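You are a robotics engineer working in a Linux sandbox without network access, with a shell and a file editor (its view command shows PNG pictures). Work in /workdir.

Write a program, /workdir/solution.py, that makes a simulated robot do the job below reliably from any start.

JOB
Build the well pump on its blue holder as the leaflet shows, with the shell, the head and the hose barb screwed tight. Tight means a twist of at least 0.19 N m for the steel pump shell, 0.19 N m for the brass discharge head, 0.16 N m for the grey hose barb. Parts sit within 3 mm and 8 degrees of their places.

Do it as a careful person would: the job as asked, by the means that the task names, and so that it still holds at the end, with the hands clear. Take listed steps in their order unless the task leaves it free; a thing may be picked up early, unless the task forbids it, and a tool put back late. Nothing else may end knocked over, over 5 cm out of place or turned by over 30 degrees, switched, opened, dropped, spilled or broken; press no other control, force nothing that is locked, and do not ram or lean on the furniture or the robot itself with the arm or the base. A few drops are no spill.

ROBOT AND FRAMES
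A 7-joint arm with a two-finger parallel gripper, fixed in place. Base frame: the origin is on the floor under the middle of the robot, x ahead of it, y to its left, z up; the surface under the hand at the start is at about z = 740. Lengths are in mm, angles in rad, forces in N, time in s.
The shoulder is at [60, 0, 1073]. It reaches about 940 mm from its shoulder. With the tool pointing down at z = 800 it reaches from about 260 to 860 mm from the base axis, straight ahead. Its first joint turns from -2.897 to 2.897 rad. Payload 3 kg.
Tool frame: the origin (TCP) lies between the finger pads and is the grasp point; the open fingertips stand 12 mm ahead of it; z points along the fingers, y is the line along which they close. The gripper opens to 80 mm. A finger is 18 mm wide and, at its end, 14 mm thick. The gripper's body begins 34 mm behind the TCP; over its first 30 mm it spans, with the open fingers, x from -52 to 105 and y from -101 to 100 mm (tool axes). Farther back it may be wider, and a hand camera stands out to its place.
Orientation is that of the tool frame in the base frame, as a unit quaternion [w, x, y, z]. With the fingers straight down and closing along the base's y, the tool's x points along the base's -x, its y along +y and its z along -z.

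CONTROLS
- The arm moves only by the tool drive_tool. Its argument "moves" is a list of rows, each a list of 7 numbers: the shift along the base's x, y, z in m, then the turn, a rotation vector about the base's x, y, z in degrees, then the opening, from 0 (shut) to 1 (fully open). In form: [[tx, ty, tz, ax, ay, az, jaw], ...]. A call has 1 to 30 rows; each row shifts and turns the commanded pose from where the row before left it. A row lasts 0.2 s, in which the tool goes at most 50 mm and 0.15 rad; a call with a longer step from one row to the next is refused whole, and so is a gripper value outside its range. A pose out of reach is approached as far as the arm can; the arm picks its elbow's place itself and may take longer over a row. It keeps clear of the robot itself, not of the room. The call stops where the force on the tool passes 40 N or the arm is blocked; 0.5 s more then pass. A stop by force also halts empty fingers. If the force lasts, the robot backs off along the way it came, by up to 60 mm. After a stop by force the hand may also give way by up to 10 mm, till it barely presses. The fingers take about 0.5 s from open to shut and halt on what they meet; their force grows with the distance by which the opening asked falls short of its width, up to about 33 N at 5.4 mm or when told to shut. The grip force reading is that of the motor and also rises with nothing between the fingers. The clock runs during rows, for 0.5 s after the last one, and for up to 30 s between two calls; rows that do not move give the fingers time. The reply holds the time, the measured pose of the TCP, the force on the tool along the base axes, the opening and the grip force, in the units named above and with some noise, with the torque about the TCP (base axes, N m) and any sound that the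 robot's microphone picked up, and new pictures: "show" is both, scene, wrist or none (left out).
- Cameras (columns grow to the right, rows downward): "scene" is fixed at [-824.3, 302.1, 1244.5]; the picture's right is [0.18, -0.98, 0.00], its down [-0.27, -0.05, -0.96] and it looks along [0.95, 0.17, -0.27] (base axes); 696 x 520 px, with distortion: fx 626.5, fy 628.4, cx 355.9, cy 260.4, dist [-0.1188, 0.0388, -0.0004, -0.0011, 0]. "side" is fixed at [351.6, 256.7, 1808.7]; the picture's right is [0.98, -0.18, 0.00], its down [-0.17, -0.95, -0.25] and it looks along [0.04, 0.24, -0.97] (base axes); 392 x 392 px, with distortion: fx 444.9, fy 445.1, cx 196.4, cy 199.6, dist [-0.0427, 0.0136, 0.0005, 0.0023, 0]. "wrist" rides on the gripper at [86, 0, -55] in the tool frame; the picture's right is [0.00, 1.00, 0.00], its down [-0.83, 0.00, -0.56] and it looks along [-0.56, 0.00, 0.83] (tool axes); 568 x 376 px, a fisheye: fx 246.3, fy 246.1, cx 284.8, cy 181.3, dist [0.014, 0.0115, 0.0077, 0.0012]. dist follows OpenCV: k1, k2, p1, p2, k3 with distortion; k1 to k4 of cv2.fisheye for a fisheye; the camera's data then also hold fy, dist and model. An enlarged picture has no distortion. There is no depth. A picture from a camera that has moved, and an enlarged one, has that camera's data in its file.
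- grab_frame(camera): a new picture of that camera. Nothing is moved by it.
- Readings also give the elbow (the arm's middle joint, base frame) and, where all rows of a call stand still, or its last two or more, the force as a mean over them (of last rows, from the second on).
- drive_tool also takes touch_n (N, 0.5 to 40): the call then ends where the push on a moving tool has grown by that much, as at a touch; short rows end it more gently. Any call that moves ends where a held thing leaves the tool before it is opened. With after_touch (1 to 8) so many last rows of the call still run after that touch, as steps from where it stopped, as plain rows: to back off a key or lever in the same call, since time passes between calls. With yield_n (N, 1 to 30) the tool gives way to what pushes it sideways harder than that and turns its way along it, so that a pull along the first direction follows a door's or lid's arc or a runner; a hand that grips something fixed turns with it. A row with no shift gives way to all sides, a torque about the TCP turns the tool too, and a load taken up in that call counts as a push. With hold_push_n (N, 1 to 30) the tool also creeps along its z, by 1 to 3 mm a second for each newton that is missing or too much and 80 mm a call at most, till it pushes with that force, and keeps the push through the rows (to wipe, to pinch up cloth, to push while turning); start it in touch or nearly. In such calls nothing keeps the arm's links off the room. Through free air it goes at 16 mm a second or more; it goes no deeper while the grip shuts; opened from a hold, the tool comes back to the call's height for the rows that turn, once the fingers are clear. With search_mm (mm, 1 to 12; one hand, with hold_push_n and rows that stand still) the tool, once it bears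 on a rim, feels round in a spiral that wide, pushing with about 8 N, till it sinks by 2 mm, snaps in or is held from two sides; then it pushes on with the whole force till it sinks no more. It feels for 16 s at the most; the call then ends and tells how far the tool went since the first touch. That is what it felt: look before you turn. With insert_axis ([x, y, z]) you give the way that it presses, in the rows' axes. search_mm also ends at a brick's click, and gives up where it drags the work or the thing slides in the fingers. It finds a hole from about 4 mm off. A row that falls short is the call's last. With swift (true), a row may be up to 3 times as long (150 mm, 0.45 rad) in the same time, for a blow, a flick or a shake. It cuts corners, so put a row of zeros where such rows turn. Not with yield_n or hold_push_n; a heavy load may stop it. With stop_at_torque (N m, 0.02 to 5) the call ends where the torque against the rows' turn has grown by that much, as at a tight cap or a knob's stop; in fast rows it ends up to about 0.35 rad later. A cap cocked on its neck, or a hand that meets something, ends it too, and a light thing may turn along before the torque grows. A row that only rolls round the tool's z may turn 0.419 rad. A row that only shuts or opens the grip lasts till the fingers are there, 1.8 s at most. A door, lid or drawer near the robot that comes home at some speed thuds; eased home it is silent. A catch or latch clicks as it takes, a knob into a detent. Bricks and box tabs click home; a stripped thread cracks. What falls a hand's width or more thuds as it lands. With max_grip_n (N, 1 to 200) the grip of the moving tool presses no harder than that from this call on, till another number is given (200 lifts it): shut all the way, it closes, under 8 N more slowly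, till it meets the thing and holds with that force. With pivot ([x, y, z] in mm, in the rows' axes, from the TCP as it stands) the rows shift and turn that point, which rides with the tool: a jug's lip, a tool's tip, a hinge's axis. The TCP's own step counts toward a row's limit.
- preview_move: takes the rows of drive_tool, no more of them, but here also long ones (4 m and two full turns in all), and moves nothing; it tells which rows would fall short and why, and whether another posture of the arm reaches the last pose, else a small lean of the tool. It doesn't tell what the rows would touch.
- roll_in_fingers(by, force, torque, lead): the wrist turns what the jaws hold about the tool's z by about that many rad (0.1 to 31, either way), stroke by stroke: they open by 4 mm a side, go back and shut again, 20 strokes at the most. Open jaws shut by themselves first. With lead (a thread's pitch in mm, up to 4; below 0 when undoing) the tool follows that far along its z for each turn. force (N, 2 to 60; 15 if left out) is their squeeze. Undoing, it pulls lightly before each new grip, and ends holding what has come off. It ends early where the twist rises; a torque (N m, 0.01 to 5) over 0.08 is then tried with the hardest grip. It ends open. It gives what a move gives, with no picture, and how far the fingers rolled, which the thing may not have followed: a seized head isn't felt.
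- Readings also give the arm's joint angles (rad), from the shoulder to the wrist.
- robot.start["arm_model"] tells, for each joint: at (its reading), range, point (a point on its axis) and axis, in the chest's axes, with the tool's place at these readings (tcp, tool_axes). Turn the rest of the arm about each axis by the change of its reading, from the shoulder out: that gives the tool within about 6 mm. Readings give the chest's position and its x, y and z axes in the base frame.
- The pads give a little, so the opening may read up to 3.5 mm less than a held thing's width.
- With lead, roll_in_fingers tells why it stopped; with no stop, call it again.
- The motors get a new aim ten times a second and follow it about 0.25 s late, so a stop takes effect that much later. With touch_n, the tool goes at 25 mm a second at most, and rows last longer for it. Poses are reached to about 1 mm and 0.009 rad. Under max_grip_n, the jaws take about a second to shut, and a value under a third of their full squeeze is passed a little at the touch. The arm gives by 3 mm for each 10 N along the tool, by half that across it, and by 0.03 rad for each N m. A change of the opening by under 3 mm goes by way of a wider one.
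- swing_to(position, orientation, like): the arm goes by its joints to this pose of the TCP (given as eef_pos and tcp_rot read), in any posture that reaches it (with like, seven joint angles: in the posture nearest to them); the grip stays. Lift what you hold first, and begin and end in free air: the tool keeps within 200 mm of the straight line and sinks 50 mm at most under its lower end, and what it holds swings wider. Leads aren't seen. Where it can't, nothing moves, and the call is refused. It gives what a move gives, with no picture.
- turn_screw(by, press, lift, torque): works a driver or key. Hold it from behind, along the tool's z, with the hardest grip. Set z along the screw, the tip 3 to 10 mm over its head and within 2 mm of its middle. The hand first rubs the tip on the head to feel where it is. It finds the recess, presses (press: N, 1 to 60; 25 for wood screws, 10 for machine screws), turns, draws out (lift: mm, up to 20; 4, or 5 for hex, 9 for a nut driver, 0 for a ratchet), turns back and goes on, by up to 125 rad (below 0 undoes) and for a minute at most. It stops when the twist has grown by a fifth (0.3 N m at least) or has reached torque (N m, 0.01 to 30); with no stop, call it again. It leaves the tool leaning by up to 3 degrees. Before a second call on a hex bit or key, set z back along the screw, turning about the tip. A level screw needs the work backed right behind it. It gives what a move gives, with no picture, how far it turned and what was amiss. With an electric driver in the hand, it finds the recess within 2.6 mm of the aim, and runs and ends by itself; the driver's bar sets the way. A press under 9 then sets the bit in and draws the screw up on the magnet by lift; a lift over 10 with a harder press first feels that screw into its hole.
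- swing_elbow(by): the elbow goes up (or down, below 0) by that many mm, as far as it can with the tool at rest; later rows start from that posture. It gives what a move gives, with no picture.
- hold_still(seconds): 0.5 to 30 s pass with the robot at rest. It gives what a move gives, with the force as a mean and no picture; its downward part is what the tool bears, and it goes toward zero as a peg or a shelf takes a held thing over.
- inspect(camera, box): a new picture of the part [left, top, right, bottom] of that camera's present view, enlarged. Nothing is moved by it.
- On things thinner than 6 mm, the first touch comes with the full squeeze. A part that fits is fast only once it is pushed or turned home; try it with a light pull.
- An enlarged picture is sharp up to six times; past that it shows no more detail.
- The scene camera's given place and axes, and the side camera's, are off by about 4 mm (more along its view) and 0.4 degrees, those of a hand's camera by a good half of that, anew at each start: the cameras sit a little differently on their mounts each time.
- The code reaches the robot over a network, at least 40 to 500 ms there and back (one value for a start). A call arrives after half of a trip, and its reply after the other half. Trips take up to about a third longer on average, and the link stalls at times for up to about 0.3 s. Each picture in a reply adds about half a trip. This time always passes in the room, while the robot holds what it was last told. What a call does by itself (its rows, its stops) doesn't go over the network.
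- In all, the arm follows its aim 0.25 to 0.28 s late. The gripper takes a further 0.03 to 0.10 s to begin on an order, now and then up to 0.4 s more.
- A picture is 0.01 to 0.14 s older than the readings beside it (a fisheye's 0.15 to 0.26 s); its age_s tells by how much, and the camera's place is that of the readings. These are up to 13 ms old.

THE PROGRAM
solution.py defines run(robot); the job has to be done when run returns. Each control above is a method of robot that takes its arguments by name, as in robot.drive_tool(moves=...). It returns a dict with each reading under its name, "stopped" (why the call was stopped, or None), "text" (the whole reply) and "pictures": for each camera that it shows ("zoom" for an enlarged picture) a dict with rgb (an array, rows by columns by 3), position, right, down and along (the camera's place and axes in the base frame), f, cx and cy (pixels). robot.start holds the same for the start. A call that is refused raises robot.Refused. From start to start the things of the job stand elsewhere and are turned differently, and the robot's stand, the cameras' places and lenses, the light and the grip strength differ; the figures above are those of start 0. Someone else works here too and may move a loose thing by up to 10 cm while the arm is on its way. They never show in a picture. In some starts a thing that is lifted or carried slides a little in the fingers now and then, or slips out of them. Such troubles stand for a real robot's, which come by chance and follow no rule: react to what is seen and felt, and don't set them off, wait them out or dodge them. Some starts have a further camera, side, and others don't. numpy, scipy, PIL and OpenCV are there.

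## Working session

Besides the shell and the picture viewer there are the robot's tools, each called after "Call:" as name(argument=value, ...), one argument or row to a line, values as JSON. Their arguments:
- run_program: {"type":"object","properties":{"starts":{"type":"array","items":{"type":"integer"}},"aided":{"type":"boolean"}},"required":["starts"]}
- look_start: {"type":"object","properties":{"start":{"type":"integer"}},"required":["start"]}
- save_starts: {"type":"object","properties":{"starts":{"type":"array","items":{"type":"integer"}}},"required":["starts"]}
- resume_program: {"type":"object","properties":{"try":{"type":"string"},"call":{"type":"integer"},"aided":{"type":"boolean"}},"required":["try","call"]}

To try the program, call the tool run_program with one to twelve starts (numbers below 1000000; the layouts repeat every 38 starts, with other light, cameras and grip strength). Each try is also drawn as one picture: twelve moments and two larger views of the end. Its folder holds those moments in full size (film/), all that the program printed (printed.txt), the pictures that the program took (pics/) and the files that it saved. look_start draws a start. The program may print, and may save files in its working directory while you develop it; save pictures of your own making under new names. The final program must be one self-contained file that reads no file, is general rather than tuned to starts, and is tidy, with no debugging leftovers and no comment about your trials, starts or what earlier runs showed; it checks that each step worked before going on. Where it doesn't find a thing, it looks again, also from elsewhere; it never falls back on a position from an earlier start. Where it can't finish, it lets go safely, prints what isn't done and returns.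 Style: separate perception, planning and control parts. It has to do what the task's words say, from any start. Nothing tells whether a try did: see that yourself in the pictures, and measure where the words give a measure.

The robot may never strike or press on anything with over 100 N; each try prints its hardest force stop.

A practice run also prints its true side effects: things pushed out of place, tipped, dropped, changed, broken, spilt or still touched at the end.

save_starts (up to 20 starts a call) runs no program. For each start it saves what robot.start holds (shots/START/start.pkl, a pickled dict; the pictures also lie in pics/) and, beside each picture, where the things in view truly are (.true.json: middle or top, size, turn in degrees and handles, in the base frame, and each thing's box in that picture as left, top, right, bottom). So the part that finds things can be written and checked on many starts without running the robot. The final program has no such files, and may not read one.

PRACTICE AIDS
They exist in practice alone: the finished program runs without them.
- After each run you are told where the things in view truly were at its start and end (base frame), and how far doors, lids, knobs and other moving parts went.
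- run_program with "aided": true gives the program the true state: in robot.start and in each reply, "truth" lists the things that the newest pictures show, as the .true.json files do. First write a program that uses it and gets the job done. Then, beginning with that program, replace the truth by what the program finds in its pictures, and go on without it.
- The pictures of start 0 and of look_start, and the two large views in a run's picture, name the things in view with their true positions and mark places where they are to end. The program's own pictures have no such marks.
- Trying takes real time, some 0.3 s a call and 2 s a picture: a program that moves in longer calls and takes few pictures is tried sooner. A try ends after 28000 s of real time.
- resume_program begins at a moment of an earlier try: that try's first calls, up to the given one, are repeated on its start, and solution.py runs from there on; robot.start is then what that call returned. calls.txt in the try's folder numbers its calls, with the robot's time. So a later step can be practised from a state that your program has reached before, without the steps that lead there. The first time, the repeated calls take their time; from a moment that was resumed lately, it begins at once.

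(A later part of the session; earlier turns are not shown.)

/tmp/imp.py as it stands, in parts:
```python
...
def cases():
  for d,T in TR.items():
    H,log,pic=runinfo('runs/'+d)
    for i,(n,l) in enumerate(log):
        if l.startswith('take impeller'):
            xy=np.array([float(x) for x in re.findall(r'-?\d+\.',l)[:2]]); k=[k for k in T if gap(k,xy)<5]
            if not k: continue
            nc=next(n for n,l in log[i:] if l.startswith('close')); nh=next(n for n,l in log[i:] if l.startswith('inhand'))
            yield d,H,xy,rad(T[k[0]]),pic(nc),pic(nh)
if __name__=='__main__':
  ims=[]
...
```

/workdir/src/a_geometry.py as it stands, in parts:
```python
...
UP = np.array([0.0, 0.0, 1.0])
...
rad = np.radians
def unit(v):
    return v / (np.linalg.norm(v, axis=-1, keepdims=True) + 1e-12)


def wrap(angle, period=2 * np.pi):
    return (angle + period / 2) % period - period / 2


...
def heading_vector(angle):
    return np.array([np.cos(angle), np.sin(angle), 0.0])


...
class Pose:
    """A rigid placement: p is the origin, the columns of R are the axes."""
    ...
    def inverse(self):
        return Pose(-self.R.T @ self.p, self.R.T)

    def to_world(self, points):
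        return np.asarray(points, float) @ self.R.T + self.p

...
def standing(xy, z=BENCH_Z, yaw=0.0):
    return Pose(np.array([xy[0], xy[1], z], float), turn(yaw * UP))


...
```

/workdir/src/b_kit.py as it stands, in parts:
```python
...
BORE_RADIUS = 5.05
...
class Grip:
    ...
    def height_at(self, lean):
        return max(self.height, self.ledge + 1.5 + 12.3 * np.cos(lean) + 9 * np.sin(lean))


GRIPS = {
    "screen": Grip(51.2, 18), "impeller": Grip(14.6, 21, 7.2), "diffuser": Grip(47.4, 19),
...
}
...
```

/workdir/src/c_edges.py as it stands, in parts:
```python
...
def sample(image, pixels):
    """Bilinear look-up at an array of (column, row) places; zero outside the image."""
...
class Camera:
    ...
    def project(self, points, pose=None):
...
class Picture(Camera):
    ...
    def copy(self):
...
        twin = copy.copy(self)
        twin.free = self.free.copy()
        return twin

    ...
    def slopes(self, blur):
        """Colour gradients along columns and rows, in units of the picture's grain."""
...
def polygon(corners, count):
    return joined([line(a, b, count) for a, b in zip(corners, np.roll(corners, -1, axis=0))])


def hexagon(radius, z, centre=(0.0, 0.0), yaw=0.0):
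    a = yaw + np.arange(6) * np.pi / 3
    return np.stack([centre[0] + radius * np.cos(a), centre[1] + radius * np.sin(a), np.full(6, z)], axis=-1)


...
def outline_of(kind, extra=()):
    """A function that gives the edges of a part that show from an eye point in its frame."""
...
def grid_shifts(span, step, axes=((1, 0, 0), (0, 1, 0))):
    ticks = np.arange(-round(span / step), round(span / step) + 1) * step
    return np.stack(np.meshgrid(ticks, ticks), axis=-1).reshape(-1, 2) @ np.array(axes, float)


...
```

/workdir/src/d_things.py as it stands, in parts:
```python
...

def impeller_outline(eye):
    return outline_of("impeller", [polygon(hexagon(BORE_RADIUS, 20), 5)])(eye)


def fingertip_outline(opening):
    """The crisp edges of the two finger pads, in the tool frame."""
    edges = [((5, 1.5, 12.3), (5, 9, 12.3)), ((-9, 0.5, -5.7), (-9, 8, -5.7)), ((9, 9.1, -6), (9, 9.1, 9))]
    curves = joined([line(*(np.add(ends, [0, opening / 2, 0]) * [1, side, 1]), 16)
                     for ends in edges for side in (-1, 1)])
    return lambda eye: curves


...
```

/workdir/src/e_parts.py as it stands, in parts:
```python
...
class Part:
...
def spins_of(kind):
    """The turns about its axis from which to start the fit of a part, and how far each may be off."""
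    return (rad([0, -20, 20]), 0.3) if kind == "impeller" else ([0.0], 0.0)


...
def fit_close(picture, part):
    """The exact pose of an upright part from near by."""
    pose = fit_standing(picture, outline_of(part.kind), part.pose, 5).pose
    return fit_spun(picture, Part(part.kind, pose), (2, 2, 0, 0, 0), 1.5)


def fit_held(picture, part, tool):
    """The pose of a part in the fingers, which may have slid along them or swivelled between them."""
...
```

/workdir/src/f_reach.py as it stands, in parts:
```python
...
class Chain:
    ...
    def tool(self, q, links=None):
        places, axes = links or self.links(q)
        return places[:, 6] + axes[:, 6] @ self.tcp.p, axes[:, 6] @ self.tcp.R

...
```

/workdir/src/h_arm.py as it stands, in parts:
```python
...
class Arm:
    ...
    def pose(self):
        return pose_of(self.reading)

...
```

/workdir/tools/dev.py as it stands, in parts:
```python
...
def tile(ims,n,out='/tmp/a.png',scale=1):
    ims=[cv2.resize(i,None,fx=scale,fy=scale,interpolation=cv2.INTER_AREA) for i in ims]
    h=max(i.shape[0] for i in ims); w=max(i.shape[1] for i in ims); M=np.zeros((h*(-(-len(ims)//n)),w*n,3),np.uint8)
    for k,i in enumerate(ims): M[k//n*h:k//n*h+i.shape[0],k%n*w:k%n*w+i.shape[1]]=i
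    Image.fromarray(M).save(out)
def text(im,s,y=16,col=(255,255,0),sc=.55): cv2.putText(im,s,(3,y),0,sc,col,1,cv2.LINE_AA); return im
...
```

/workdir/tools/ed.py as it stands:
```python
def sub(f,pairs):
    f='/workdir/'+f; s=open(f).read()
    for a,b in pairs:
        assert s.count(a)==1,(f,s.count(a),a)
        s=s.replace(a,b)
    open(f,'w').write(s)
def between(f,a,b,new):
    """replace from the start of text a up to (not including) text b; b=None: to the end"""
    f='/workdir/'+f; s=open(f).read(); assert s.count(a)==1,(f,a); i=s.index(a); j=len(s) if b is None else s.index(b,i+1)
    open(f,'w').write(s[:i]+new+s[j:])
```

```bash
cd /workdir; cat > /tmp/vane.py <<'EOF'
exec(open('/tmp/imp.py').read().split("if __name__")[0])
g=grid_shifts(20,.1).reshape(401,401,3)[::-1]; zs=[2,3,4,5,6,7,8,9]; acc=np.zeros((len(zs),401,401)); cnt=acc.copy()
for d,H,xy,yaw,pc,ph in cases():
    f=fit_close(pc,Part('impeller',standing(xy,H.p[2]))); gx,gy=pc.slopes(1.0); m=np.sqrt((gx**2+gy**2).sum(-1)); m=np.float32(m**2/(m**2+25))
    for k in range(6):
        P=standing(f.pose.p,H.p[2],yaw+k*np.pi/3)
        for i,z in enumerate(zs): acc[i]+=sample(m,pc.project(P.to_world(g+z*UP))); cnt[i]+=1
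a=acc/cnt
ims=[]
for i,z in enumerate(zs):
    im=np.repeat(((a[i]-.1)/.7).clip(0,1)[...,None]*255,3,-1).astype(np.uint8).copy()
    for t in range(0,401,50): im[t,::6]=(0,255,0); im[::6,t]=(0,255,0)
    ims.append(text(im,f'z{z}'))
tile(ims,4)
EOF
python3 /tmp/vane.py
```

```text
(no output)
```

View /tmp/a.png

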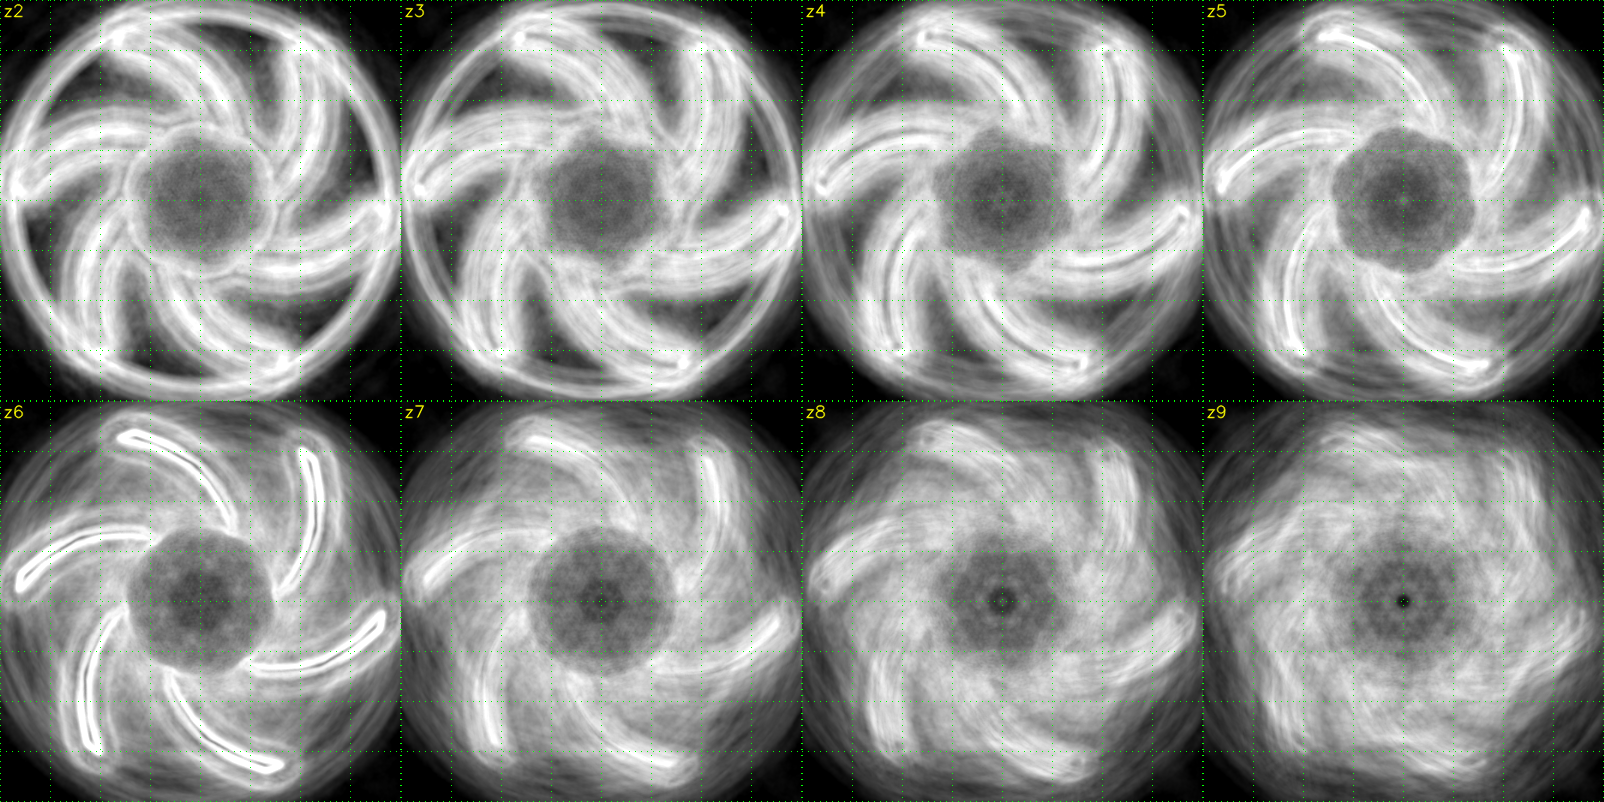

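```bash
cd /workdir; cat > /tmp/vane2.py <<'EOF'
exec(open('/tmp/imp.py').read().split("if __name__")[0])
C=[(fit_close(pc,Part('impeller',standing(xy,H.p[2]))).pose.p,yaw,pc) for d,H,xy,yaw,pc,ph in cases()]
for z in (5.8,6.0,6.2):
  out=[]
  for r,t0 in ((9,-49),(11,-38),(13,-29),(15,-20),(17,-11)):
    th=rad(t0+np.arange(-10,10,.25)); acc=0
    for p,yaw,pc in C:
        gx,gy=pc.slopes(1.0); m=np.sqrt((gx**2+gy**2).sum(-1)); m=np.float32(m**2/(m**2+50))
        for k in range(6): acc=acc+sample(m,pc.project(standing(p,p[2],yaw+k*np.pi/3).to_world(np.c_[r*np.cos(th),r*np.sin(th),0*th+z])))
    acc/=len(C)*6; pk=[i for i in range(1,len(acc)-1) if acc[i]>acc[i-1] and acc[i]>=acc[i+1]]; pk=sorted(sorted(pk,key=lambda i:-acc[i])[:2])
    out.append((r,[round(float(np.degrees(th[i])),1) for i in pk],round(float(acc[pk].mean()),2)))
  print(z,out)
EOF
python3 /tmp/vane2.py
```

```text
5.8 [(9, [-51.8, -45.5], 0.76), (11, [-41.8, -36.2], 0.75), (13, [-32.5, -26.8], 0.76), (15, [-22.8, -17.5], 0.79), (17, [-13.8, -8.2], 0.85)]
6.0 [(9, [-52.0, -46.5], 0.75), (11, [-41.5, -36.8], 0.75), (13, [-32.2, -27.0], 0.74), (15, [-22.8, -17.5], 0.8), (17, [-13.5, -8.2], 0.85)]
6.2 [(9, [-51.2, -46.8], 0.74), (11, [-41.5, -36.5], 0.72), (13, [-32.2, -27.2], 0.71), (15, [-22.8, -17.8], 0.77), (17, [-13.8, -8.2], 0.82)]
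```

```bash
cd /workdir; python3 - <<'EOF'
exec(open('/workdir/tools/ed.py').read())
between('src/d_things.py','def impeller_outline(','def fingertip_outline(','''def vane_edges():
    """The two top edges of each of an impeller's six curved vanes."""
    r, start = (v.ravel() for v in np.meshgrid(np.linspace(9.5, 17.5, 7), np.arange(6)[:, None] * 60 + [-93.9, -88.7]))
    sweep = rad(4.72)
    out = np.array([heading_vector(angle) for angle in rad(start) + sweep * r])
    return r[:, None] * out + 5.9 * UP, unit(out + sweep * r[:, None] * np.cross(UP, out))


def impeller_outline(eye):
    return outline_of("impeller", [polygon(hexagon(BORE_RADIUS, 20), 5), vane_edges()])(eye)


''')
sub('src/e_parts.py',[('''    return (rad([0, -20, 20]), 0.3) if kind == "impeller" else ([0.0], 0.0)''','''    return (rad([0, -12, 12, -24, 24]), 0.3) if kind == "impeller" else ([0.0], 0.0)''')])
EOF
cat > /tmp/imp2.py <<'EOF'
exec(open('/tmp/imp.py').read().split("if __name__")[0])
for d,H,xy,yaw,pc,ph in cases():
    f=fit_close(pc,Part('impeller',standing(xy,H.p[2])))
    lean=np.arccos(min(1,-pc.tool.R[2,2])); tool=Pose(f.pose.p+GRIPS['impeller'].height_at(lean)*UP,pc.tool.R)
    t=time.time(); g=fit_held(ph,Part('impeller',ph.tool@tool.inverse()@f.pose),ph.tool); hp=ph.tool.inverse()@g.pose
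    print('err',round(np.degrees(wrap(f.pose.yaw-yaw,np.pi/3)),1),round(f.match,2),'rel',round(np.degrees(wrap(yaw-pc.tool.yaw,np.pi/3))),'->',round(np.degrees(wrap(g.pose.yaw-ph.tool.yaw,np.pi/3))),ph.opening,round(g.match,2),round(np.degrees(g.pose.tilt),1),round(time.time()-t,1))
EOF
python3 /tmp/imp2.py | paste - -
```

```text
err 0.2 0.69 rel -11 -> 0 13.5 0.78 0.0 0.6	err 0.4 0.68 rel -19 -> -19 14.6 0.61 0.1 0.7
err 0.2 0.66 rel -25 -> -25 15.0 0.82 0.9 1.8	err 0.2 0.71 rel 29 -> 29 14.9 0.8 0.8 1.8
err -0.0 0.69 rel -17 -> -18 14.5 0.63 0.2 0.7	err -0.3 0.78 rel 13 -> 13 14.2 0.65 0.2 0.7
err 0.8 0.79 rel 11 -> 13 14.0 0.68 0.0 0.7	err 0.1 0.73 rel 14 -> 14 14.0 0.8 2.9 1.8
err 0.1 0.76 rel 14 -> 14 14.1 0.64 0.1 0.7	err 0.5 0.74 rel 13 -> 15 13.9 0.66 0.1 0.7
err -0.0 0.79 rel -6 -> -2 13.4 0.7 0.1 0.7	err -0.3 0.76 rel 26 -> 26 14.9 0.76 0.0 1.1
err 0.7 0.74 rel -28 -> -28 14.9 0.82 0.1 1.0	err -0.0 0.74 rel 28 -> 29 15.0 0.78 1.3 1.6
err 0.2 0.69 rel 23 -> 23 15.0 0.75 0.3 0.5	err -0.1 0.78 rel -7 -> 2 13.4 0.67 0.1 0.7
err -0.4 0.73 rel -8 -> -7 13.7 0.74 0.2 0.6	err 0.7 0.74 rel 17 -> 17 14.7 0.73 0.4 0.6
err -0.1 0.75 rel -29 -> -29 14.8 0.68 0.1 0.6	
```

```bash
cd /workdir; ls; wc -l src/*.py; cat mk.sh; cat exp/debug.py; cat tools/chk.py
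```

```text
__pycache__
exp
mk.sh
pics
runs
shots
solution.py
src
start0
tools
  106 src/a_geometry.py
  122 src/b_kit.py
  267 src/c_edges.py
   87 src/d_things.py
  228 src/e_parts.py
  250 src/f_reach.py
  229 src/g_plan.py
  130 src/h_arm.py
  394 src/i_job.py
 1813 total
#!/bin/bash
cd /workdir; cat src/*.py "$@" > solution.py; python3 -m py_compile solution.py && python3 -m pyflakes solution.py 2>/dev/null; wc -l solution.py


# ---------------- practice logging (not part of the final program) ----------------
import pickle, time, functools
np.set_printoptions(precision=2, suppress=True, linewidth=220)
_LOG = open('log.txt', 'w'); _B = [None]; _N = [0]; _LOOKS = {}
def L(*a):
    t = _B[0].arm.reading.get('t') if _B[0] else 0
    _LOG.write(f"[{_N[0]} t{t} c{time.process_time():.0f}] " + ' '.join(str(x) for x in a) + '\n'); _LOG.flush()
class _Robot:
    def __init__(s, r): s._r = r; s.start = r.start; s.Refused = r.Refused
    def __getattr__(s, name):
        f = getattr(s._r, name)
        def g(**k):
            _N[0] += 1; rep = f(**k)
            if name in ('inspect', 'grab_frame'):
                _LOOKS[_N[0]] = {k: _B[0].arm.reading[k] for k in ('eef_pos', 'tcp_rot', 'opening')}
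            elif rep.get('stopped') or name == 'roll_in_fingers':
                L('   ', name, 'STOP', rep.get('stopped'), rep['eef_pos'], 'F', rep['ft_force'], 'T', rep['torque'], 'op', rep['opening'], {k: v for k, v in rep.items() if k in ('fingers rolled', 'strokes', 'sound', 'heard')})
            if name not in ('inspect', 'grab_frame') and ('sound' in rep['text'] or 'heard' in rep['text']):
                L('    sound', [l for l in rep['text'].split('\n') if 'sound' in l or 'heard' in l])
            return rep
        return g
def _wrap(owner, name, show=None, pre=None):
    f = owner[name] if isinstance(owner, dict) else getattr(owner, name)
    @functools.wraps(f)
    def g(*a, **k):
        if pre: pre(*a, **k)
        try: r = f(*a, **k)
        except Setback as e:
            if not getattr(e, 'logged', 0): e.logged = 1; L('SETBACK', name, e)
            raise
        if show: show(r, *a, **k)
        return r
    if isinstance(owner, dict): owner[name] = g
    else: setattr(owner, name, g)
_G = globals()
def _loc(p): return _B[0].world.holder.to_local(p).round(1)
def _lean(p): return round(np.degrees(np.arccos(-p.R[2, 2])))
def _save(b, step):
    pickle.dump(dict(n=_N[0], holder=(b.world.holder.p, b.world.holder.R), leaflet=(b.world.leaflet.p, b.world.leaflet.R), clutter=b.world.clutter, kit=b.world.kit_area,
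        parts=[(p.kind, p.pose.p, p.pose.R) for p in b.world.parts], built=len(b.world.built), mount=b.eye.mount, jaw=b.arm.jaw,
        start={k: v for k, v in b.arm.robot.start.items()} if step.number == 2 else None), open(f'state{step.number}.pkl', 'wb'))
    pickle.dump(_LOOKS, open('looks.pkl', 'wb'))
_seen = set()
def _pre_step(b, step):
    L('==', step)
    if step.number not in _seen: _seen.add(step.number); _save(b, step)
_wrap(Builder, 'carry_out', pre=_pre_step)
_wrap(Scout, 'calibrate', lambda r, b: L('holder', b.world.holder.p, round(b.world.holder.yaw, 3), 'mount', b.eye.mount * [1, 1, 1, 1e3, 1e3, 1e3]))
_wrap(Scout, 'survey', lambda r, b, *a: L('survey', len(b.world.parts), ' '.join(f"{p.kind[:3]}{p.pose.p[:2].round().astype(int)}{p.score:.2f}" for p in b.world.parts)))
_wrap(Scout, 'parts_in', lambda r, b, st: len(st) == 1 and L('  wide', ' '.join(f"{p.kind[:3]}{p.pose.p[:2].round().astype(int)}{p.score:.2f}" for p in r)))
_wrap(Builder, 'take', lambda r, b, p, v: L('  taken op', b.arm.opening, 'held', b.held.pose.p), lambda b, p, v: L(' take', p.kind, p.pose.p[:2].round(), _loc(p.pose.p)[:2].round(), 'lean', _lean(v.pose), 'head', round(np.degrees(v.pose.yaw)), 'cost', round(v.cost, 1)))
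_wrap(Builder, 'put_down', lambda r, b, *a: L('  parked', b.world.parts[-1].pose.p))
_wrap(Builder, 'put_on', lambda r, b, s: L('  released', round(r, 1), 'rest', s.rest))
_wrap(Builder, 'twist_held', lambda r, b, s: L('  twist', round(r, 3), 'z', _loc(b.arm.pose.p)))
_wrap(Builder, 'recover'); _wrap(Scout, 'explore')
_wrap(_G, 'fit_holder', lambda r, *a: L('fit_holder', r.pose.p, round(r.match, 2)))
_wrap(_G, 'fit_leaflet', lambda r, *a: L('leaflet', _loc(r.pose.p), round(r.match, 2)))
_wrap(_G, 'fit_close', lambda r, pic, p: L('  close', round(r.match, 2), (r.pose.p - p.pose.p)[:2]))
_wrap(_G, 'fit_held', lambda r, pic, p, t: L('  inhand', round(r.match, 2), r.count, t.R.T @ (r.pose.p - p.pose.p), np.degrees(t.R.T @ turn_vector(r.pose.R @ p.pose.R.T))))
_wrap(_G, 'fit_on_axis', lambda r, *a: L('  axis', round(r.match, 2), r.count, _loc(r.pose.p), round(np.degrees(r.pose.tilt), 1)))
_init = Scout.__init__
def _init2(s, robot): _init(s, robot); _B[0] = s
Scout.__init__ = _init2
_run = run
def run(robot):
    try: _run(_Robot(robot))
    finally: L('END'); pickle.dump(_LOOKS, open('looks.pkl', 'wb'))
"""Short digest of runs: python3 tools/chk.py 022"""
import sys,glob,re
for d in sorted(glob.glob(f'/workdir/runs/{sys.argv[1]}_start*'),key=lambda d:int(d.split('start')[1])):
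    try: ls=open(d+'/log.txt').read().split('\n')
    except FileNotFoundError: print(d,'no log'); continue
    print('#',d.split('/')[-1],ls[-2][:22], next((l.split('] ')[1] for l in ls if '] holder' in l),''))
    step=''; T=[]; shown=0
    for l in ls:
        if not l: continue
        n=l.split(' ')[0][1:]; b=l.split('] ',1)[1].strip(); show=False
        if b.startswith('=='): step=b.split()[2]
        w=b.split()
        if w[0] in('SETBACK','parked','sound'): show=True
        if w[0]=='survey': 
            sc=re.findall(r'\](\d\.\d\d)',b); b=f"survey {w[1]} min {min(sc,default=0)}"; show=step!='' or w[1]!='14'
        if w[0]=='close' and float(w[1])<.42: show=True
        if w[0]=='inhand':
            v=[float(x) for x in re.findall(r'-?\d+\.\d*',b)]
            show=v[0]<.55 or max(map(abs,v[1:4]))>1.6 or max(map(abs,v[4:7]))>7
        if w[0]=='axis' and float(w[1])<.5: show=True
        if w[0]=='twist' and float(w[1])>.36: show=True
        if 'STOP' in b and 'roll_in' not in b:
            b=re.sub(r'stopped in row \d+: ','',b); b=re.sub(r'the force on the tool changed.*?tool got','touch',b); show=True
            b=re.sub(r' T \[.*','',b)
        if 'STOP touch' in b:
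            T.append(f"s{step}:{float(b.split(',')[2].split(']')[0])-740:.0f}"); continue
        if show and shown<14: print('  ',n,'s'+step,b[:140]); shown+=1
    print('   touches',' '.join(T[:22]),len(T))
```

```bash
cd /workdir; cat src/a_geometry.py src/b_kit.py
```

```text
"""Builds the well pump on its blue holder, step by step as its leaflet shows.

Sections: geometry, the kit's drawings, perception, planning, control, the job.
Lengths are in mm and angles in rad, in the robot's base frame unless noted.
"""
import copy
from collections import Counter
from dataclasses import dataclass

import cv2
import numpy as np
from scipy.ndimage import grey_opening
from scipy.optimize import least_squares
from scipy.spatial.transform import Rotation

# =============================================================================
# Geometry
# =============================================================================

UP = np.array([0.0, 0.0, 1.0])
BENCH_Z = 740.0
rad = np.radians


def unit(v):
    return v / (np.linalg.norm(v, axis=-1, keepdims=True) + 1e-12)


def wrap(angle, period=2 * np.pi):
    return (angle + period / 2) % period - period / 2


def turn(vector):
    """The rotation matrix of a rotation vector."""
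    return cv2.Rodrigues(np.asarray(vector, float))[0]


def turn_vector(matrix):
    return Rotation.from_matrix(matrix).as_rotvec()


def heading_vector(angle):
    return np.array([np.cos(angle), np.sin(angle), 0.0])


def bearing_of(v):
    return float(np.arctan2(v[1], v[0]))


@dataclass(frozen=True, eq=False)
class Pose:
    """A rigid placement: p is the origin, the columns of R are the axes."""
    p: np.ndarray
    R: np.ndarray

    def __matmul__(self, other):
        return Pose(self.p + self.R @ other.p, self.R @ other.R)

    def inverse(self):
        return Pose(-self.R.T @ self.p, self.R.T)

    def to_world(self, points):
        return np.asarray(points, float) @ self.R.T + self.p

    def to_local(self, points):
        return (np.asarray(points, float) - self.p) @ self.R

    def shifted(self, shift):
        return Pose(self.p + shift, self.R)

    def at_height(self, z):
        return Pose(np.array([self.p[0], self.p[1], z]), self.R)

    def nudged(self, step):
        """Shifted by step[:3] and turned about its origin by step[3:], in its own axes."""
        return self @ Pose(np.asarray(step[:3], float), turn(step[3:]))

    def toward(self, other, share):
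        swing = turn_vector(other.R @ self.R.T)
        return Pose(self.p + share * (other.p - self.p), turn(share * swing) @ self.R)

    @property
    def yaw(self):
        return bearing_of(self.R[:, 0])

    @property
    def tilt(self):
        return float(np.arccos(np.clip(self.R[2, 2], -1, 1)))


def stacked(poses):
    return np.array([pose.p for pose in poses]), np.array([pose.R for pose in poses])


def standing(xy, z=BENCH_Z, yaw=0.0):
    return Pose(np.array([xy[0], xy[1], z], float), turn(yaw * UP))


def hand_axes(heading, lean=0.0):
    """Tool axes with the camera side toward `heading` and the fingers leaning that way."""
    return turn(heading * UP) @ turn([0, -lean, 0]) @ np.diag([1.0, -1.0, -1.0])


def gap(a, b):
    """The level distance between two points."""
    return float(np.hypot(a[0] - b[0], a[1] - b[1]))


# =============================================================================
# The kit's drawings
# =============================================================================

class Shape:
    """A turned part: its half section as (radius, height) corners, and its crisp rims."""
    CELL = 0.25

    def __init__(self, section, rims):
        self.section = np.array(section, float)
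        self.rims = rims
        self.radius, self.height = self.section.max(axis=0)
        self.solid = np.zeros((int(self.height / self.CELL) + 3,
                               int(self.radius / self.CELL) + 3), np.uint8)
        cv2.fillPoly(self.solid, [np.round(self.section / self.CELL + [0, 1]).astype(np.int32)], 1)
        self.solid = cv2.erode(self.solid, np.ones((3, 3), np.uint8))

    def hides(self, points, eye):
        """Which of the points this solid hides from the eye, all in the part's frame."""
        steps = np.arange(1.2, 2 * self.radius + self.height, 0.7)
        rays = points[:, None] + unit(eye - points)[:, None] * steps[:, None]
        rows = np.round(rays[..., 2] / self.CELL + 1).astype(int)
        cols = np.round(np.hypot(rays[..., 0], rays[..., 1]) / self.CELL).astype(int)
        inside = self.solid[rows.clip(0, self.solid.shape[0] - 1),
                            cols.clip(0, self.solid.shape[1] - 1)]
        return inside.any(axis=1)


SHAPES = {
    "screen": Shape([(24.4, 0), (25.6, 0), (25.6, 21.3), (25.1, 22), (24.4, 22)],
                    [(25.6, 0.2), (24.4, 0.1), (25.6, 21.3), (24.3, 21.8)]),
    "impeller": Shape([(4.5, 0), (18.4, 0), (18.4, 1), (7.3, 1), (7.3, 19.6), (6.9, 20), (4.5, 20)],
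                      [(18.4, 0.7), (7.3, 19.8)]),
    "diffuser": Shape([(21, 0), (23.7, 0), (23.7, 19.8), (20.7, 20), (20.7, 23.1), (19.7, 24.1),
                       (8.9, 24.1), (8.9, 18), (21, 18)],
                      [(23.6, 0), (23.7, 19.8), (20.7, 23.1), (8.9, 24.1)]),
    "bearing": Shape([(4.9, 0), (23.8, 0), (23.8, 9.5), (23.3, 10), (8.9, 10), (8.9, 19.6), (8.5, 20), (4.9, 20)],
                     [(23.7, 0), (23.8, 9.5), (8.9, 19.6), (4.9, 19.9)]),
    "shell": Shape([(24.6, 0), (25.8, 0), (25.8, 107.4), (25.4, 108), (24.6, 108)],
                   [(25.7, 0), (25.8, 107.4), (24.6, 107.7)]),
    "head": Shape([(7, 0), (24.2, 0), (24.2, 8), (25.8, 8), (25.8, 15), (21.5, 19), (21.5, 34), (15.5, 34),
                   (15.5, 43), (14.5, 44), (11.7, 44), (10.9, 43.3), (10.9, 34), (7, 34)],
                  [(25.8, 8), (25.8, 15), (21.4, 34), (15.5, 42.8), (10.9, 43.3), (7, 34)]),
    "poppet": Shape([(0, 0), (10.6, 0), (10.6, 5.4), (9.9, 6), (6, 6), (6, 23), (5, 24), (0, 24)],
                    [(10.6, 0.5), (10.6, 5.4), (6, 23), (5, 24)]),
    "barb": Shape([(16, 0), (19.7, 0), (19.7, 11.5), (19.3, 15.5), (9.3, 16), (9.3, 20), (10.8, 20), (9.4, 28),
                   (10.8, 28), (9.4, 36.4), (10.8, 36.4), (8.9, 45), (7.1, 45), (7.1, 12), (16, 12)],
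                  [(19.7, 0.3), (19.3, 15.5), (10.8, 36.4), (8.9, 45), (7.1, 45)]),
    "holder": Shape([(0, 0), (33, 0), (33, 28), (31, 30), (27, 30), (27, 38), (24.2, 38), (24.2, 68.8),
                     (23.2, 70), (20.8, 70), (20.8, 73), (19.6, 74), (7, 74), (7, 74.8), (4.3, 74.8),
                     (4.3, 163.5), (2.7, 166), (0, 166)],
                    [(33, 28), (27, 30), (23.2, 70), (20.8, 73), (7, 74.8)]),
}
PLATE_HALF = np.array([60.0, 48.0])
PLATE_TOP = 8.0
BOLT_PLACE = np.array([49.0, 37.0])
BOLT_RADIUS, BOLT_TOP = 4.7, 11.2
SHAFT_RADIUS, SHAFT_TOP = 4.62, 166.0
BORE_RADIUS = 5.05
LEAFLET_CORNERS = np.array([[-210, 0, 7.5], [210, 0, 7.5], [210, 148.5, 264.7], [-210, 148.5, 264.7]])


@dataclass(frozen=True)
class Grip:
    """Where the fingers take a kind of part: across what width, how high, and over what ledge."""
    width: float
    height: float
    ledge: float = 0.0
    force: float = 20.0

    def holds(self, opening):
        return -6 < opening - self.width < 6

    def height_at(self, lean):
        return max(self.height, self.ledge + 1.5 + 12.3 * np.cos(lean) + 9 * np.sin(lean))


GRIPS = {
    "screen": Grip(51.2, 18), "impeller": Grip(14.6, 21, 7.2), "diffuser": Grip(47.4, 19),
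    "bearing": Grip(17.8, 24, 10), "shell": Grip(51.6, 90, 0, 30), "head": Grip(45, 33, 19, 30),
    "poppet": Grip(12, 22, 8), "barb": Grip(21.6, 33, 16, 25),
}
WRENCH_GRIPS = {"shell": GRIPS["shell"], "head": GRIPS["head"], "barb": Grip(39.4, 16.5)}


@dataclass(frozen=True)
class Step:
    """A step of the leaflet. Heights are those of the part's foot over the holder's."""
    number: int
    kind: str
    rest: float             # where the part comes to rest when it is put on
    gate: float             # just above where it begins to fit snugly
    glide: float = 0.0      # how far it is guided down by its fit, once let go
    captive: float = 0.0    # for a part that slides on the shaft, below where the shaft guides it
    twist: float = 0.0      # for a screwed part, the twist in N m that counts as tight

    @property
    def hover(self):
        return max(SHAFT_TOP + 9, self.rest + 27 * (self.kind == "barb"), self.gate + 6)

    @property
    def seat(self):
        return self.rest - (THREAD_TRAVEL if self.twist else 0)

    def __str__(self):
        return f"step {self.number} ({self.kind})"


THREAD_PITCH, THREAD_TRAVEL = 1.5, 4.5
STEPS = [
    Step(2, "screen", 38, 73, glide=25),
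    *(step for stage in range(4) for step in (
        Step(3 + 2 * stage, "impeller", 75 + 20 * stage, 168, glide=47, captive=158),
        Step(4 + 2 * stage, "diffuser", 70 + 20 * stage, 79 + 20 * stage))),
    Step(11, "bearing", 150, 168, captive=158),
    Step(12, "shell", 65, 172, twist=0.19),
    Step(13, "head", 165.5, 172, twist=0.19),
    Step(14, "poppet", 195, 208, glide=6),
    Step(15, "barb", 199.5, 209, twist=0.16),
]
```

```bash
cd /workdir; cat src/c_edges.py src/d_things.py
```

```text
# =============================================================================
# Perception: pictures and edge fits
# =============================================================================

def sample(image, pixels):
    """Bilinear look-up at an array of (column, row) places; zero outside the image."""
    flat = pixels.reshape(-1, 2).astype(np.float32)
    padded = np.zeros((-(-len(flat) // 512) * 512 + 512, 2), np.float32)
    padded[:len(flat)] = flat
    values = cv2.remap(image, padded.reshape(-1, 512, 2), None, cv2.INTER_LINEAR)
    return values.reshape(-1, *image.shape[2:])[:len(flat)].reshape(*pixels.shape[:-1], *image.shape[2:])


class Camera:
    """A lens at a pose (x right, y down, z along the view)."""

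    def __init__(self, data, pose=None):
        u, _, vt = np.linalg.svd(np.array([data["right"], data["down"], data["along"]], float).T)
        self.given = self.pose = pose or Pose(np.array(data["position"], float), u @ vt)
        self.focal = np.array([data["f"], data.get("fy", data["f"])], float)
        self.centre = np.array([data["cx"], data["cy"]], float)
        self.model, self.dist = data.get("model"), data.get("dist")
        self.size = np.array(data["rgb"].shape[1::-1])

    def project(self, points, pose=None):
        q = (pose or self.pose).to_local(points)
        if self.model == "fisheye":
            r = np.hypot(q[..., 0], q[..., 1]) + 1e-9
            t = np.arctan2(r, q[..., 2])
            xy = q[..., :2] * (t * np.polyval([*self.dist[::-1], 1], t * t) / r)[..., None]
        else:
            xy = (q[..., :2] / np.maximum(q[..., 2:], 1e-3)).clip(-50, 50)
            if self.model is not None:
                k1, k2, p1, p2, k3 = self.dist
                x, y = xy[..., 0], xy[..., 1]
                r2 = np.minimum(x * x + y * y, 1.0)
                g = 1 + r2 * (k1 + r2 * (k2 + r2 * k3))
                xy = np.stack([x * g + 2 * p1 * x * y + p2 * (r2 + 2 * x * x),
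                               y * g + p1 * (r2 + 2 * y * y) + 2 * p2 * x * y], axis=-1)
        return xy * self.focal + self.centre

    def scale_at(self, point):
        """Pixels per mm at a point."""
        distance = np.linalg.norm(point - self.pose.p)
        return self.focal[0] / (distance if self.model == "fisheye"
                                else max(self.pose.to_local(point)[2], 0.3 * distance))


class Picture(Camera):
    """A camera's picture, with a mask of the pixels that show the room."""

    def __init__(self, data, pose=None):
        super().__init__(data, pose)
        self.rgb = np.ascontiguousarray(data["rgb"])
        self.log = np.log(self.rgb.astype(np.float32) + 15)
        self.free = np.zeros(self.rgb.shape[:2], np.float32)
        self.free[3:-3, 3:-3] = 1
        self._slopes = {}

    def copy(self):
        """The same picture with a mask of its own."""
        twin = copy.copy(self)
        twin.free = self.free.copy()
        return twin

    def hide(self, corners):
        """Marks the outline of a convex body as not showing the room."""
        if (self.pose.to_local(corners)[:, 2] > 1).all():
            hull = cv2.convexHull(self.project(corners).clip(-20000, 20000).astype(np.int32))
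            cv2.fillConvexPoly(self.free, hull, 0)

    def shows(self, points):
        return sample(self.free, self.project(points)) > 0.99

    def colours(self, points):
        return sample(self.log, self.project(points))

    def slopes(self, blur):
        """Colour gradients along columns and rows, in units of the picture's grain."""
        blur = round(blur * 2) / 2
        if blur not in self._slopes:
            smooth = cv2.GaussianBlur(self.log, (0, 0), blur)
            gx, gy = cv2.Sobel(smooth, -1, 1, 0, scale=1 / 8), cv2.Sobel(smooth, -1, 0, 1, scale=1 / 8)
            grain = np.percentile(np.sqrt((gx * gx + gy * gy).sum(axis=-1))[::4, ::4], 35)
            grain = np.float32(max(grain, 0.004 / blur))
            self._slopes[blur] = gx / grain, gy / grain
        return self._slopes[blur]

    def across(self, pixels, normals, blur):
        """The colour change across curves, less the change along them."""
        gx, gy = (sample(g, pixels) for g in self.slopes(blur))
        nx, ny = normals[..., :1], normals[..., 1:]
        return (np.linalg.norm(gx * nx + gy * ny, axis=-1)
                - np.linalg.norm(gy * nx - gx * ny, axis=-1))

    def trace(self, points, tangents):
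        """The pixels of curve points, and the curves' normals there."""
        pixels = self.project(points)
        step = unit(self.project(points + 0.01 * tangents) - pixels)
        return pixels, np.stack([-step[..., 1], step[..., 0]], axis=-1)


def ring(radius, z, count=48):
    """Points and tangents of a level circle."""
    a = (np.arange(count) + 0.5) * 2 * np.pi / count
    return (np.stack([radius * np.cos(a), radius * np.sin(a), np.full(count, z)], axis=-1),
            np.stack([-np.sin(a), np.cos(a), np.zeros(count)], axis=-1))


def line(a, b, count):
    a, b = np.asarray(a, float), np.asarray(b, float)
    return a + np.linspace(0, 1, count + 2)[1:-1, None] * (b - a), np.tile(unit(b - a), (count, 1))


def joined(curves):
    return tuple(np.concatenate(parts) for parts in zip(*curves))


def polygon(corners, count):
    return joined([line(a, b, count) for a, b in zip(corners, np.roll(corners, -1, axis=0))])


def hexagon(radius, z, centre=(0.0, 0.0), yaw=0.0):
    a = yaw + np.arange(6) * np.pi / 3
    return np.stack([centre[0] + radius * np.cos(a), centre[1] + radius * np.sin(a), np.full(6, z)], axis=-1)


def rectangle(half, z):
    return np.array([[sx * half[0], sy * half[1], z] for sx, sy in ((1, 1), (-1, 1), (-1, -1), (1, -1))])


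def turned_edges(shape, eye):
    """The rims and the flanks' outlines of a turned part, in its own frame."""
    curves = [ring(r, z, int(24 + 1.6 * r)) for r, z in shape.rims]
    for (r0, z0), (r1, z1) in zip(shape.section, shape.section[1:]):
        if z1 - z0 > 6 and r0 == r1 and 5 < r0 < np.hypot(*eye[:2]):
            for side in (-1, 1):
                foot = r0 * heading_vector(bearing_of(eye) + side * np.arccos(r0 / np.hypot(*eye[:2])))
                curves.append(line(foot + z0 * UP, foot + z1 * UP, min(20, int((z1 - z0) / 2.5) + 1)))
    return curves


def outline_of(kind, extra=()):
    """A function that gives the edges of a part that show from an eye point in its frame."""
    shape = SHAPES[kind]

    def outline(eye):
        points, tangents = joined(turned_edges(shape, eye) + list(extra))
        seen = ~shape.hides(points, eye)
        return points[seen], tangents[seen]
    return outline


def placed_edges(picture, outline, pose):
    """The outline's points in the part's frame that the picture shows, with pixels and normals."""
    points, tangents = outline(pose.to_local(picture.pose.p))
    seen = picture.shows(pose.to_world(points))
    points, tangents = points[seen], tangents[seen]
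    return (points, *picture.trace(pose.to_world(points), tangents @ pose.R.T))


def edge_support(picture, pixels, normals, blur=1.0):
    """For each curve point, how surely an edge runs through it: 0 to 1."""
    strength = np.maximum(picture.across(pixels, normals, blur), 0)
    return strength ** 2 / (strength ** 2 + 3.0 ** 2)


def nearest_edges(picture, pixels, normals, reach):
    """For each curve point, the pixel of the best edge within reach across it, and its weight."""
    offsets = np.arange(-reach - 0.5, reach + 0.6, 0.5)
    strength = picture.across(pixels[:, None] + offsets[:, None] * normals[:, None],
                              normals[:, None], 1.0 if reach < 5 else 1.5)
    before, here, after = strength[:, :-2], strength[:, 1:-1], strength[:, 2:]
    merit = np.where((here > before) & (here >= after) & (here > 0), np.sqrt(np.abs(here)), 0)
    best = (merit * np.exp(-(offsets[1:-1] / reach) ** 2)).argmax(axis=1)
    a, b, c, found = (v[np.arange(len(best)), best] for v in (before, here, after, merit))
    offset = offsets[1:-1][best] + 0.25 * ((a - c) / np.minimum(a - 2 * b + c, -1e-6)).clip(-1, 1)
    return pixels + offset[:, None] * normals, np.where(found > 0, b ** 2 / (b ** 2 + 3.0 ** 2), 0)


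def shift_support(picture, points, tangents, shifts, blur=1.0):
    """For each shift of a set of curve points, the edge support of each point."""
    pixels = picture.project(points + shifts[:, None])
    return edge_support(picture, pixels, picture.trace(points, tangents)[1], blur) * sample(picture.free, pixels)


def best_shift(picture, outline, pose, shifts, blur):
    """The shift of the pose, among the given ones, with which its edges match best."""
    points, tangents = outline(pose.to_local(picture.pose.p))
    thin = slice(None, None, max(1, len(points) // 150))
    support = shift_support(picture, pose.to_world(points[thin]), tangents[thin] @ pose.R.T, shifts, blur)
    return shifts[support.mean(axis=1).argmax()]


def best_placement(pictures, curves, poses, shifts, blur):
    """The pose and shift, among the given ones, with which the curves match the pictures best."""
    support = np.array([sum(shift_support(picture, pose.to_world(curves[0]), curves[1] @ pose.R.T, shifts, blur)
                            for picture in pictures).sum(axis=1) for pose in poses])
    pose, shift = np.unravel_index(support.argmax(), support.shape)
    return poses[pose].shifted(shifts[shift])


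def grid_shifts(span, step, axes=((1, 0, 0), (0, 1, 0))):
    ticks = np.arange(-round(span / step), round(span / step) + 1) * step
    return np.stack(np.meshgrid(ticks, ticks), axis=-1).reshape(-1, 2) @ np.array(axes, float)


@dataclass
class Fit:
    pose: Pose
    match: float                # the share of the shown outline that lies on edges
    count: int                  # the outline points that were shown
    mount: np.ndarray = None


def fit_pose(pictures, outline, pose, spread, reach=1.5, mount=None, marks=()):
    """Moves the pose until its outline lies on the pictures' edges.

    spread holds how far the pose may be off in its six own freedoms (0: fixed) and reach how
    far, in mm, edges are sought at first. With a mount, the camera's mount error is fitted too,
    helped by marks: (picture, outline, pose) of things whose place is known.
    """
    spread = np.array([*spread, *((3, 3, 3, 0.006, 0.006, 0.006) if mount is not None else (0,) * 6)], float)
    loose = spread > 0
    state = np.concatenate([np.zeros(6), np.zeros(6) if mount is None else mount])
    sightings = [(picture, outline, None) for picture in pictures] + list(marks)

    def offsets(picture, known, points, normals, edges):
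        view = picture.pose if mount is None else picture.given.nudged(state[6:])
        pixels = picture.project((known or pose.nudged(state[:6])).to_world(points), view)
        return ((pixels - edges) * normals).sum(axis=1)

    def misfit(values, found):
        state[loose] = values * spread[loose]
        terms = [values]
        for *sighting, weights, tolerance in found:
            off = offsets(*sighting) / tolerance
            terms.append(weights * off / (1 + off * off) ** 0.375)
        return np.concatenate(terms)

    for share in (1.0, 0.7, 0.45, 0.3, 0.2):
        found = []
        for picture, edges_of, known in sightings:
            if mount is not None:
                picture.pose = picture.given.nudged(state[6:])
            points, pixels, normals = placed_edges(picture, edges_of, known or pose.nudged(state[:6]))
            span = max(2.0, share * reach * picture.scale_at((known or pose).p))
            if len(points):
                found.append((picture, known, points, normals,
                              *nearest_edges(picture, pixels, normals, span), span / 2.5))
        if not found:
            return Fit(pose, 0.0, 0, mount)
        if loose.any():
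            misfit(least_squares(misfit, state[loose] / spread[loose], args=(found,), max_nfev=12).x, found)
    hits = np.concatenate([weights * (np.abs(offsets(*sighting)) < max(1.0, 0.2 * sighting[0].scale_at(pose.p)))
                           for *sighting, weights, _ in found])
    return Fit(pose.nudged(state[:6]), float(hits.mean()), len(hits), None if mount is None else state[6:].copy())


def fit_standing(picture, outline, pose, span):
    """Finds a thing that stands upright within `span` of the pose, at the pose's height."""
    scale = picture.scale_at(pose.p)
    step = max(0.6, 1.0 / scale, span / 22)
    pose = pose.shifted(best_shift(picture, outline, pose, grid_shifts(span, step), max(1.0, 0.6 * step * scale)))
    return fit_pose([picture], outline, pose, (5, 5, 0, 0, 0, 0), reach=1.5 * step)


# =============================================================================
# Perception: the holder, the leaflet and the hand
# =============================================================================

CAMERA_IN_TOOL = Pose(np.array([86.0, 0.0, -55.0]), turn([0, -np.arctan2(0.5627, 0.8267), 0]) @ turn(np.pi / 2 * UP))


def holder_outline(eye):
    bolt_points, bolt_tangents = ring(BOLT_RADIUS, BOLT_TOP - 0.5, 8)
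    return outline_of("holder", [
        polygon(rectangle(PLATE_HALF, PLATE_TOP), 14),
        *((bolt_points + place, bolt_tangents) for place in rectangle(BOLT_PLACE, 0)),
        *(line(corner + 76 * UP, corner + SHAFT_TOP * UP, 10) for corner in hexagon(SHAFT_RADIUS, 0))])(eye)


def holder_guesses(picture):
    """Places, with their merit, where a brass part shows over a blue plate of the holder's size."""
    smooth = cv2.GaussianBlur(picture.log, (0, 0), 1.0)
    warmth = smooth[..., 0] - smooth[..., 2]
    warmth -= np.median(warmth)
    blue, brass = ((-warmth - 0.25) / 0.35).clip(0, 1), ((warmth - 0.15) / 0.35).clip(0, 1)
    spots = grid_shifts(950, 8) + BENCH_Z * UP
    spots = spots[(np.hypot(spots[:, 0], spots[:, 1]) < 950) & picture.shows(spots)]

    def share(colour, radius, z):
        return sample(colour, picture.project(spots[:, None] + ring(radius, z, 10)[0])).mean(axis=1)

    merit = share(blue, 44, PLATE_TOP) * share(brass, 14, 62) * (1 - share(blue, 100, 0)) ** 2
    guesses = []
    while len(guesses) < 3 and merit.max(initial=0) > 0.1:
        best = merit.argmax()
        guesses.append((float(merit[best]), spots[best]))
        merit[np.linalg.norm(spots - spots[best], axis=1) < 120] = 0
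    return guesses


def fit_holder(picture, guess):
    """The holder near a guess, its y axis pointing away from the robot."""
    nearer = [spot for _, spot in holder_guesses(picture) if gap(spot, guess) < 100]
    place = fit_standing(picture, outline_of("holder"), standing(nearer[0] if nearer else guess), 25).pose.p
    plate = polygon(rectangle(PLATE_HALF, PLATE_TOP), 20)
    pose = best_placement([picture], plate, [standing(place, yaw=bearing_of(place) - yaw)
                                             for yaw in rad(np.arange(0, 180, 1.5))], np.zeros((1, 3)), 2.0)
    return fit_pose([picture], holder_outline, pose, (5, 5, 5, 0, 0, 0.05), reach=4)


def leaflet_outline(eye=None):
    return polygon(LEAFLET_CORNERS, 20)


def fit_leaflet(frames, holder):
    """The leaflet's board, which stands on the far side of the holder."""
    poses = [holder @ standing((0, 210), 0, yaw) for yaw in rad(np.arange(-15, 16, 1.5))]
    pose = best_placement(frames, leaflet_outline(), poses, grid_shifts(140, 5, holder.R.T[:2]), 1.5)
    return fit_pose(frames, leaflet_outline, pose, (8, 8, 0, 0, 0, 0.03), reach=6)


def vane_edges():
    """The two top edges of each of an impeller's six curved vanes."""
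    r, start = (v.ravel() for v in np.meshgrid(np.linspace(9.5, 17.5, 7), np.arange(6)[:, None] * 60 + [-93.9, -88.7]))
    sweep = rad(4.72)
    out = np.array([heading_vector(angle) for angle in rad(start) + sweep * r])
    return r[:, None] * out + 5.9 * UP, unit(out + sweep * r[:, None] * np.cross(UP, out))


def impeller_outline(eye):
    return outline_of("impeller", [polygon(hexagon(BORE_RADIUS, 20), 5), vane_edges()])(eye)


def fingertip_outline(opening):
    """The crisp edges of the two finger pads, in the tool frame."""
    edges = [((5, 1.5, 12.3), (5, 9, 12.3)), ((-9, 0.5, -5.7), (-9, 8, -5.7)), ((9, 9.1, -6), (9, 9.1, 9))]
    curves = joined([line(*(np.add(ends, [0, opening / 2, 0]) * [1, side, 1]), 16)
                     for ends in edges for side in (-1, 1)])
    return lambda eye: curves


def fingertip_mount(picture, tool, opening):
    """The shift of the camera on its mount with which the fingertips show where they are."""
    outline = fingertip_outline(opening)
    shifts = np.concatenate([grid_shifts(5, 0.5, picture.given.R.T[:2]) + depth * picture.given.R[:, 2]
                             for depth in range(-6, 7, 2)])
    seen = fit_pose([picture], outline, tool.shifted(best_shift(picture, outline, tool, shifts, 2.0)),
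                    (3, 3, 3, 0, 0, 0))
    return np.r_[(tool.p - seen.pose.p) @ picture.given.R, 0, 0, 0]
```

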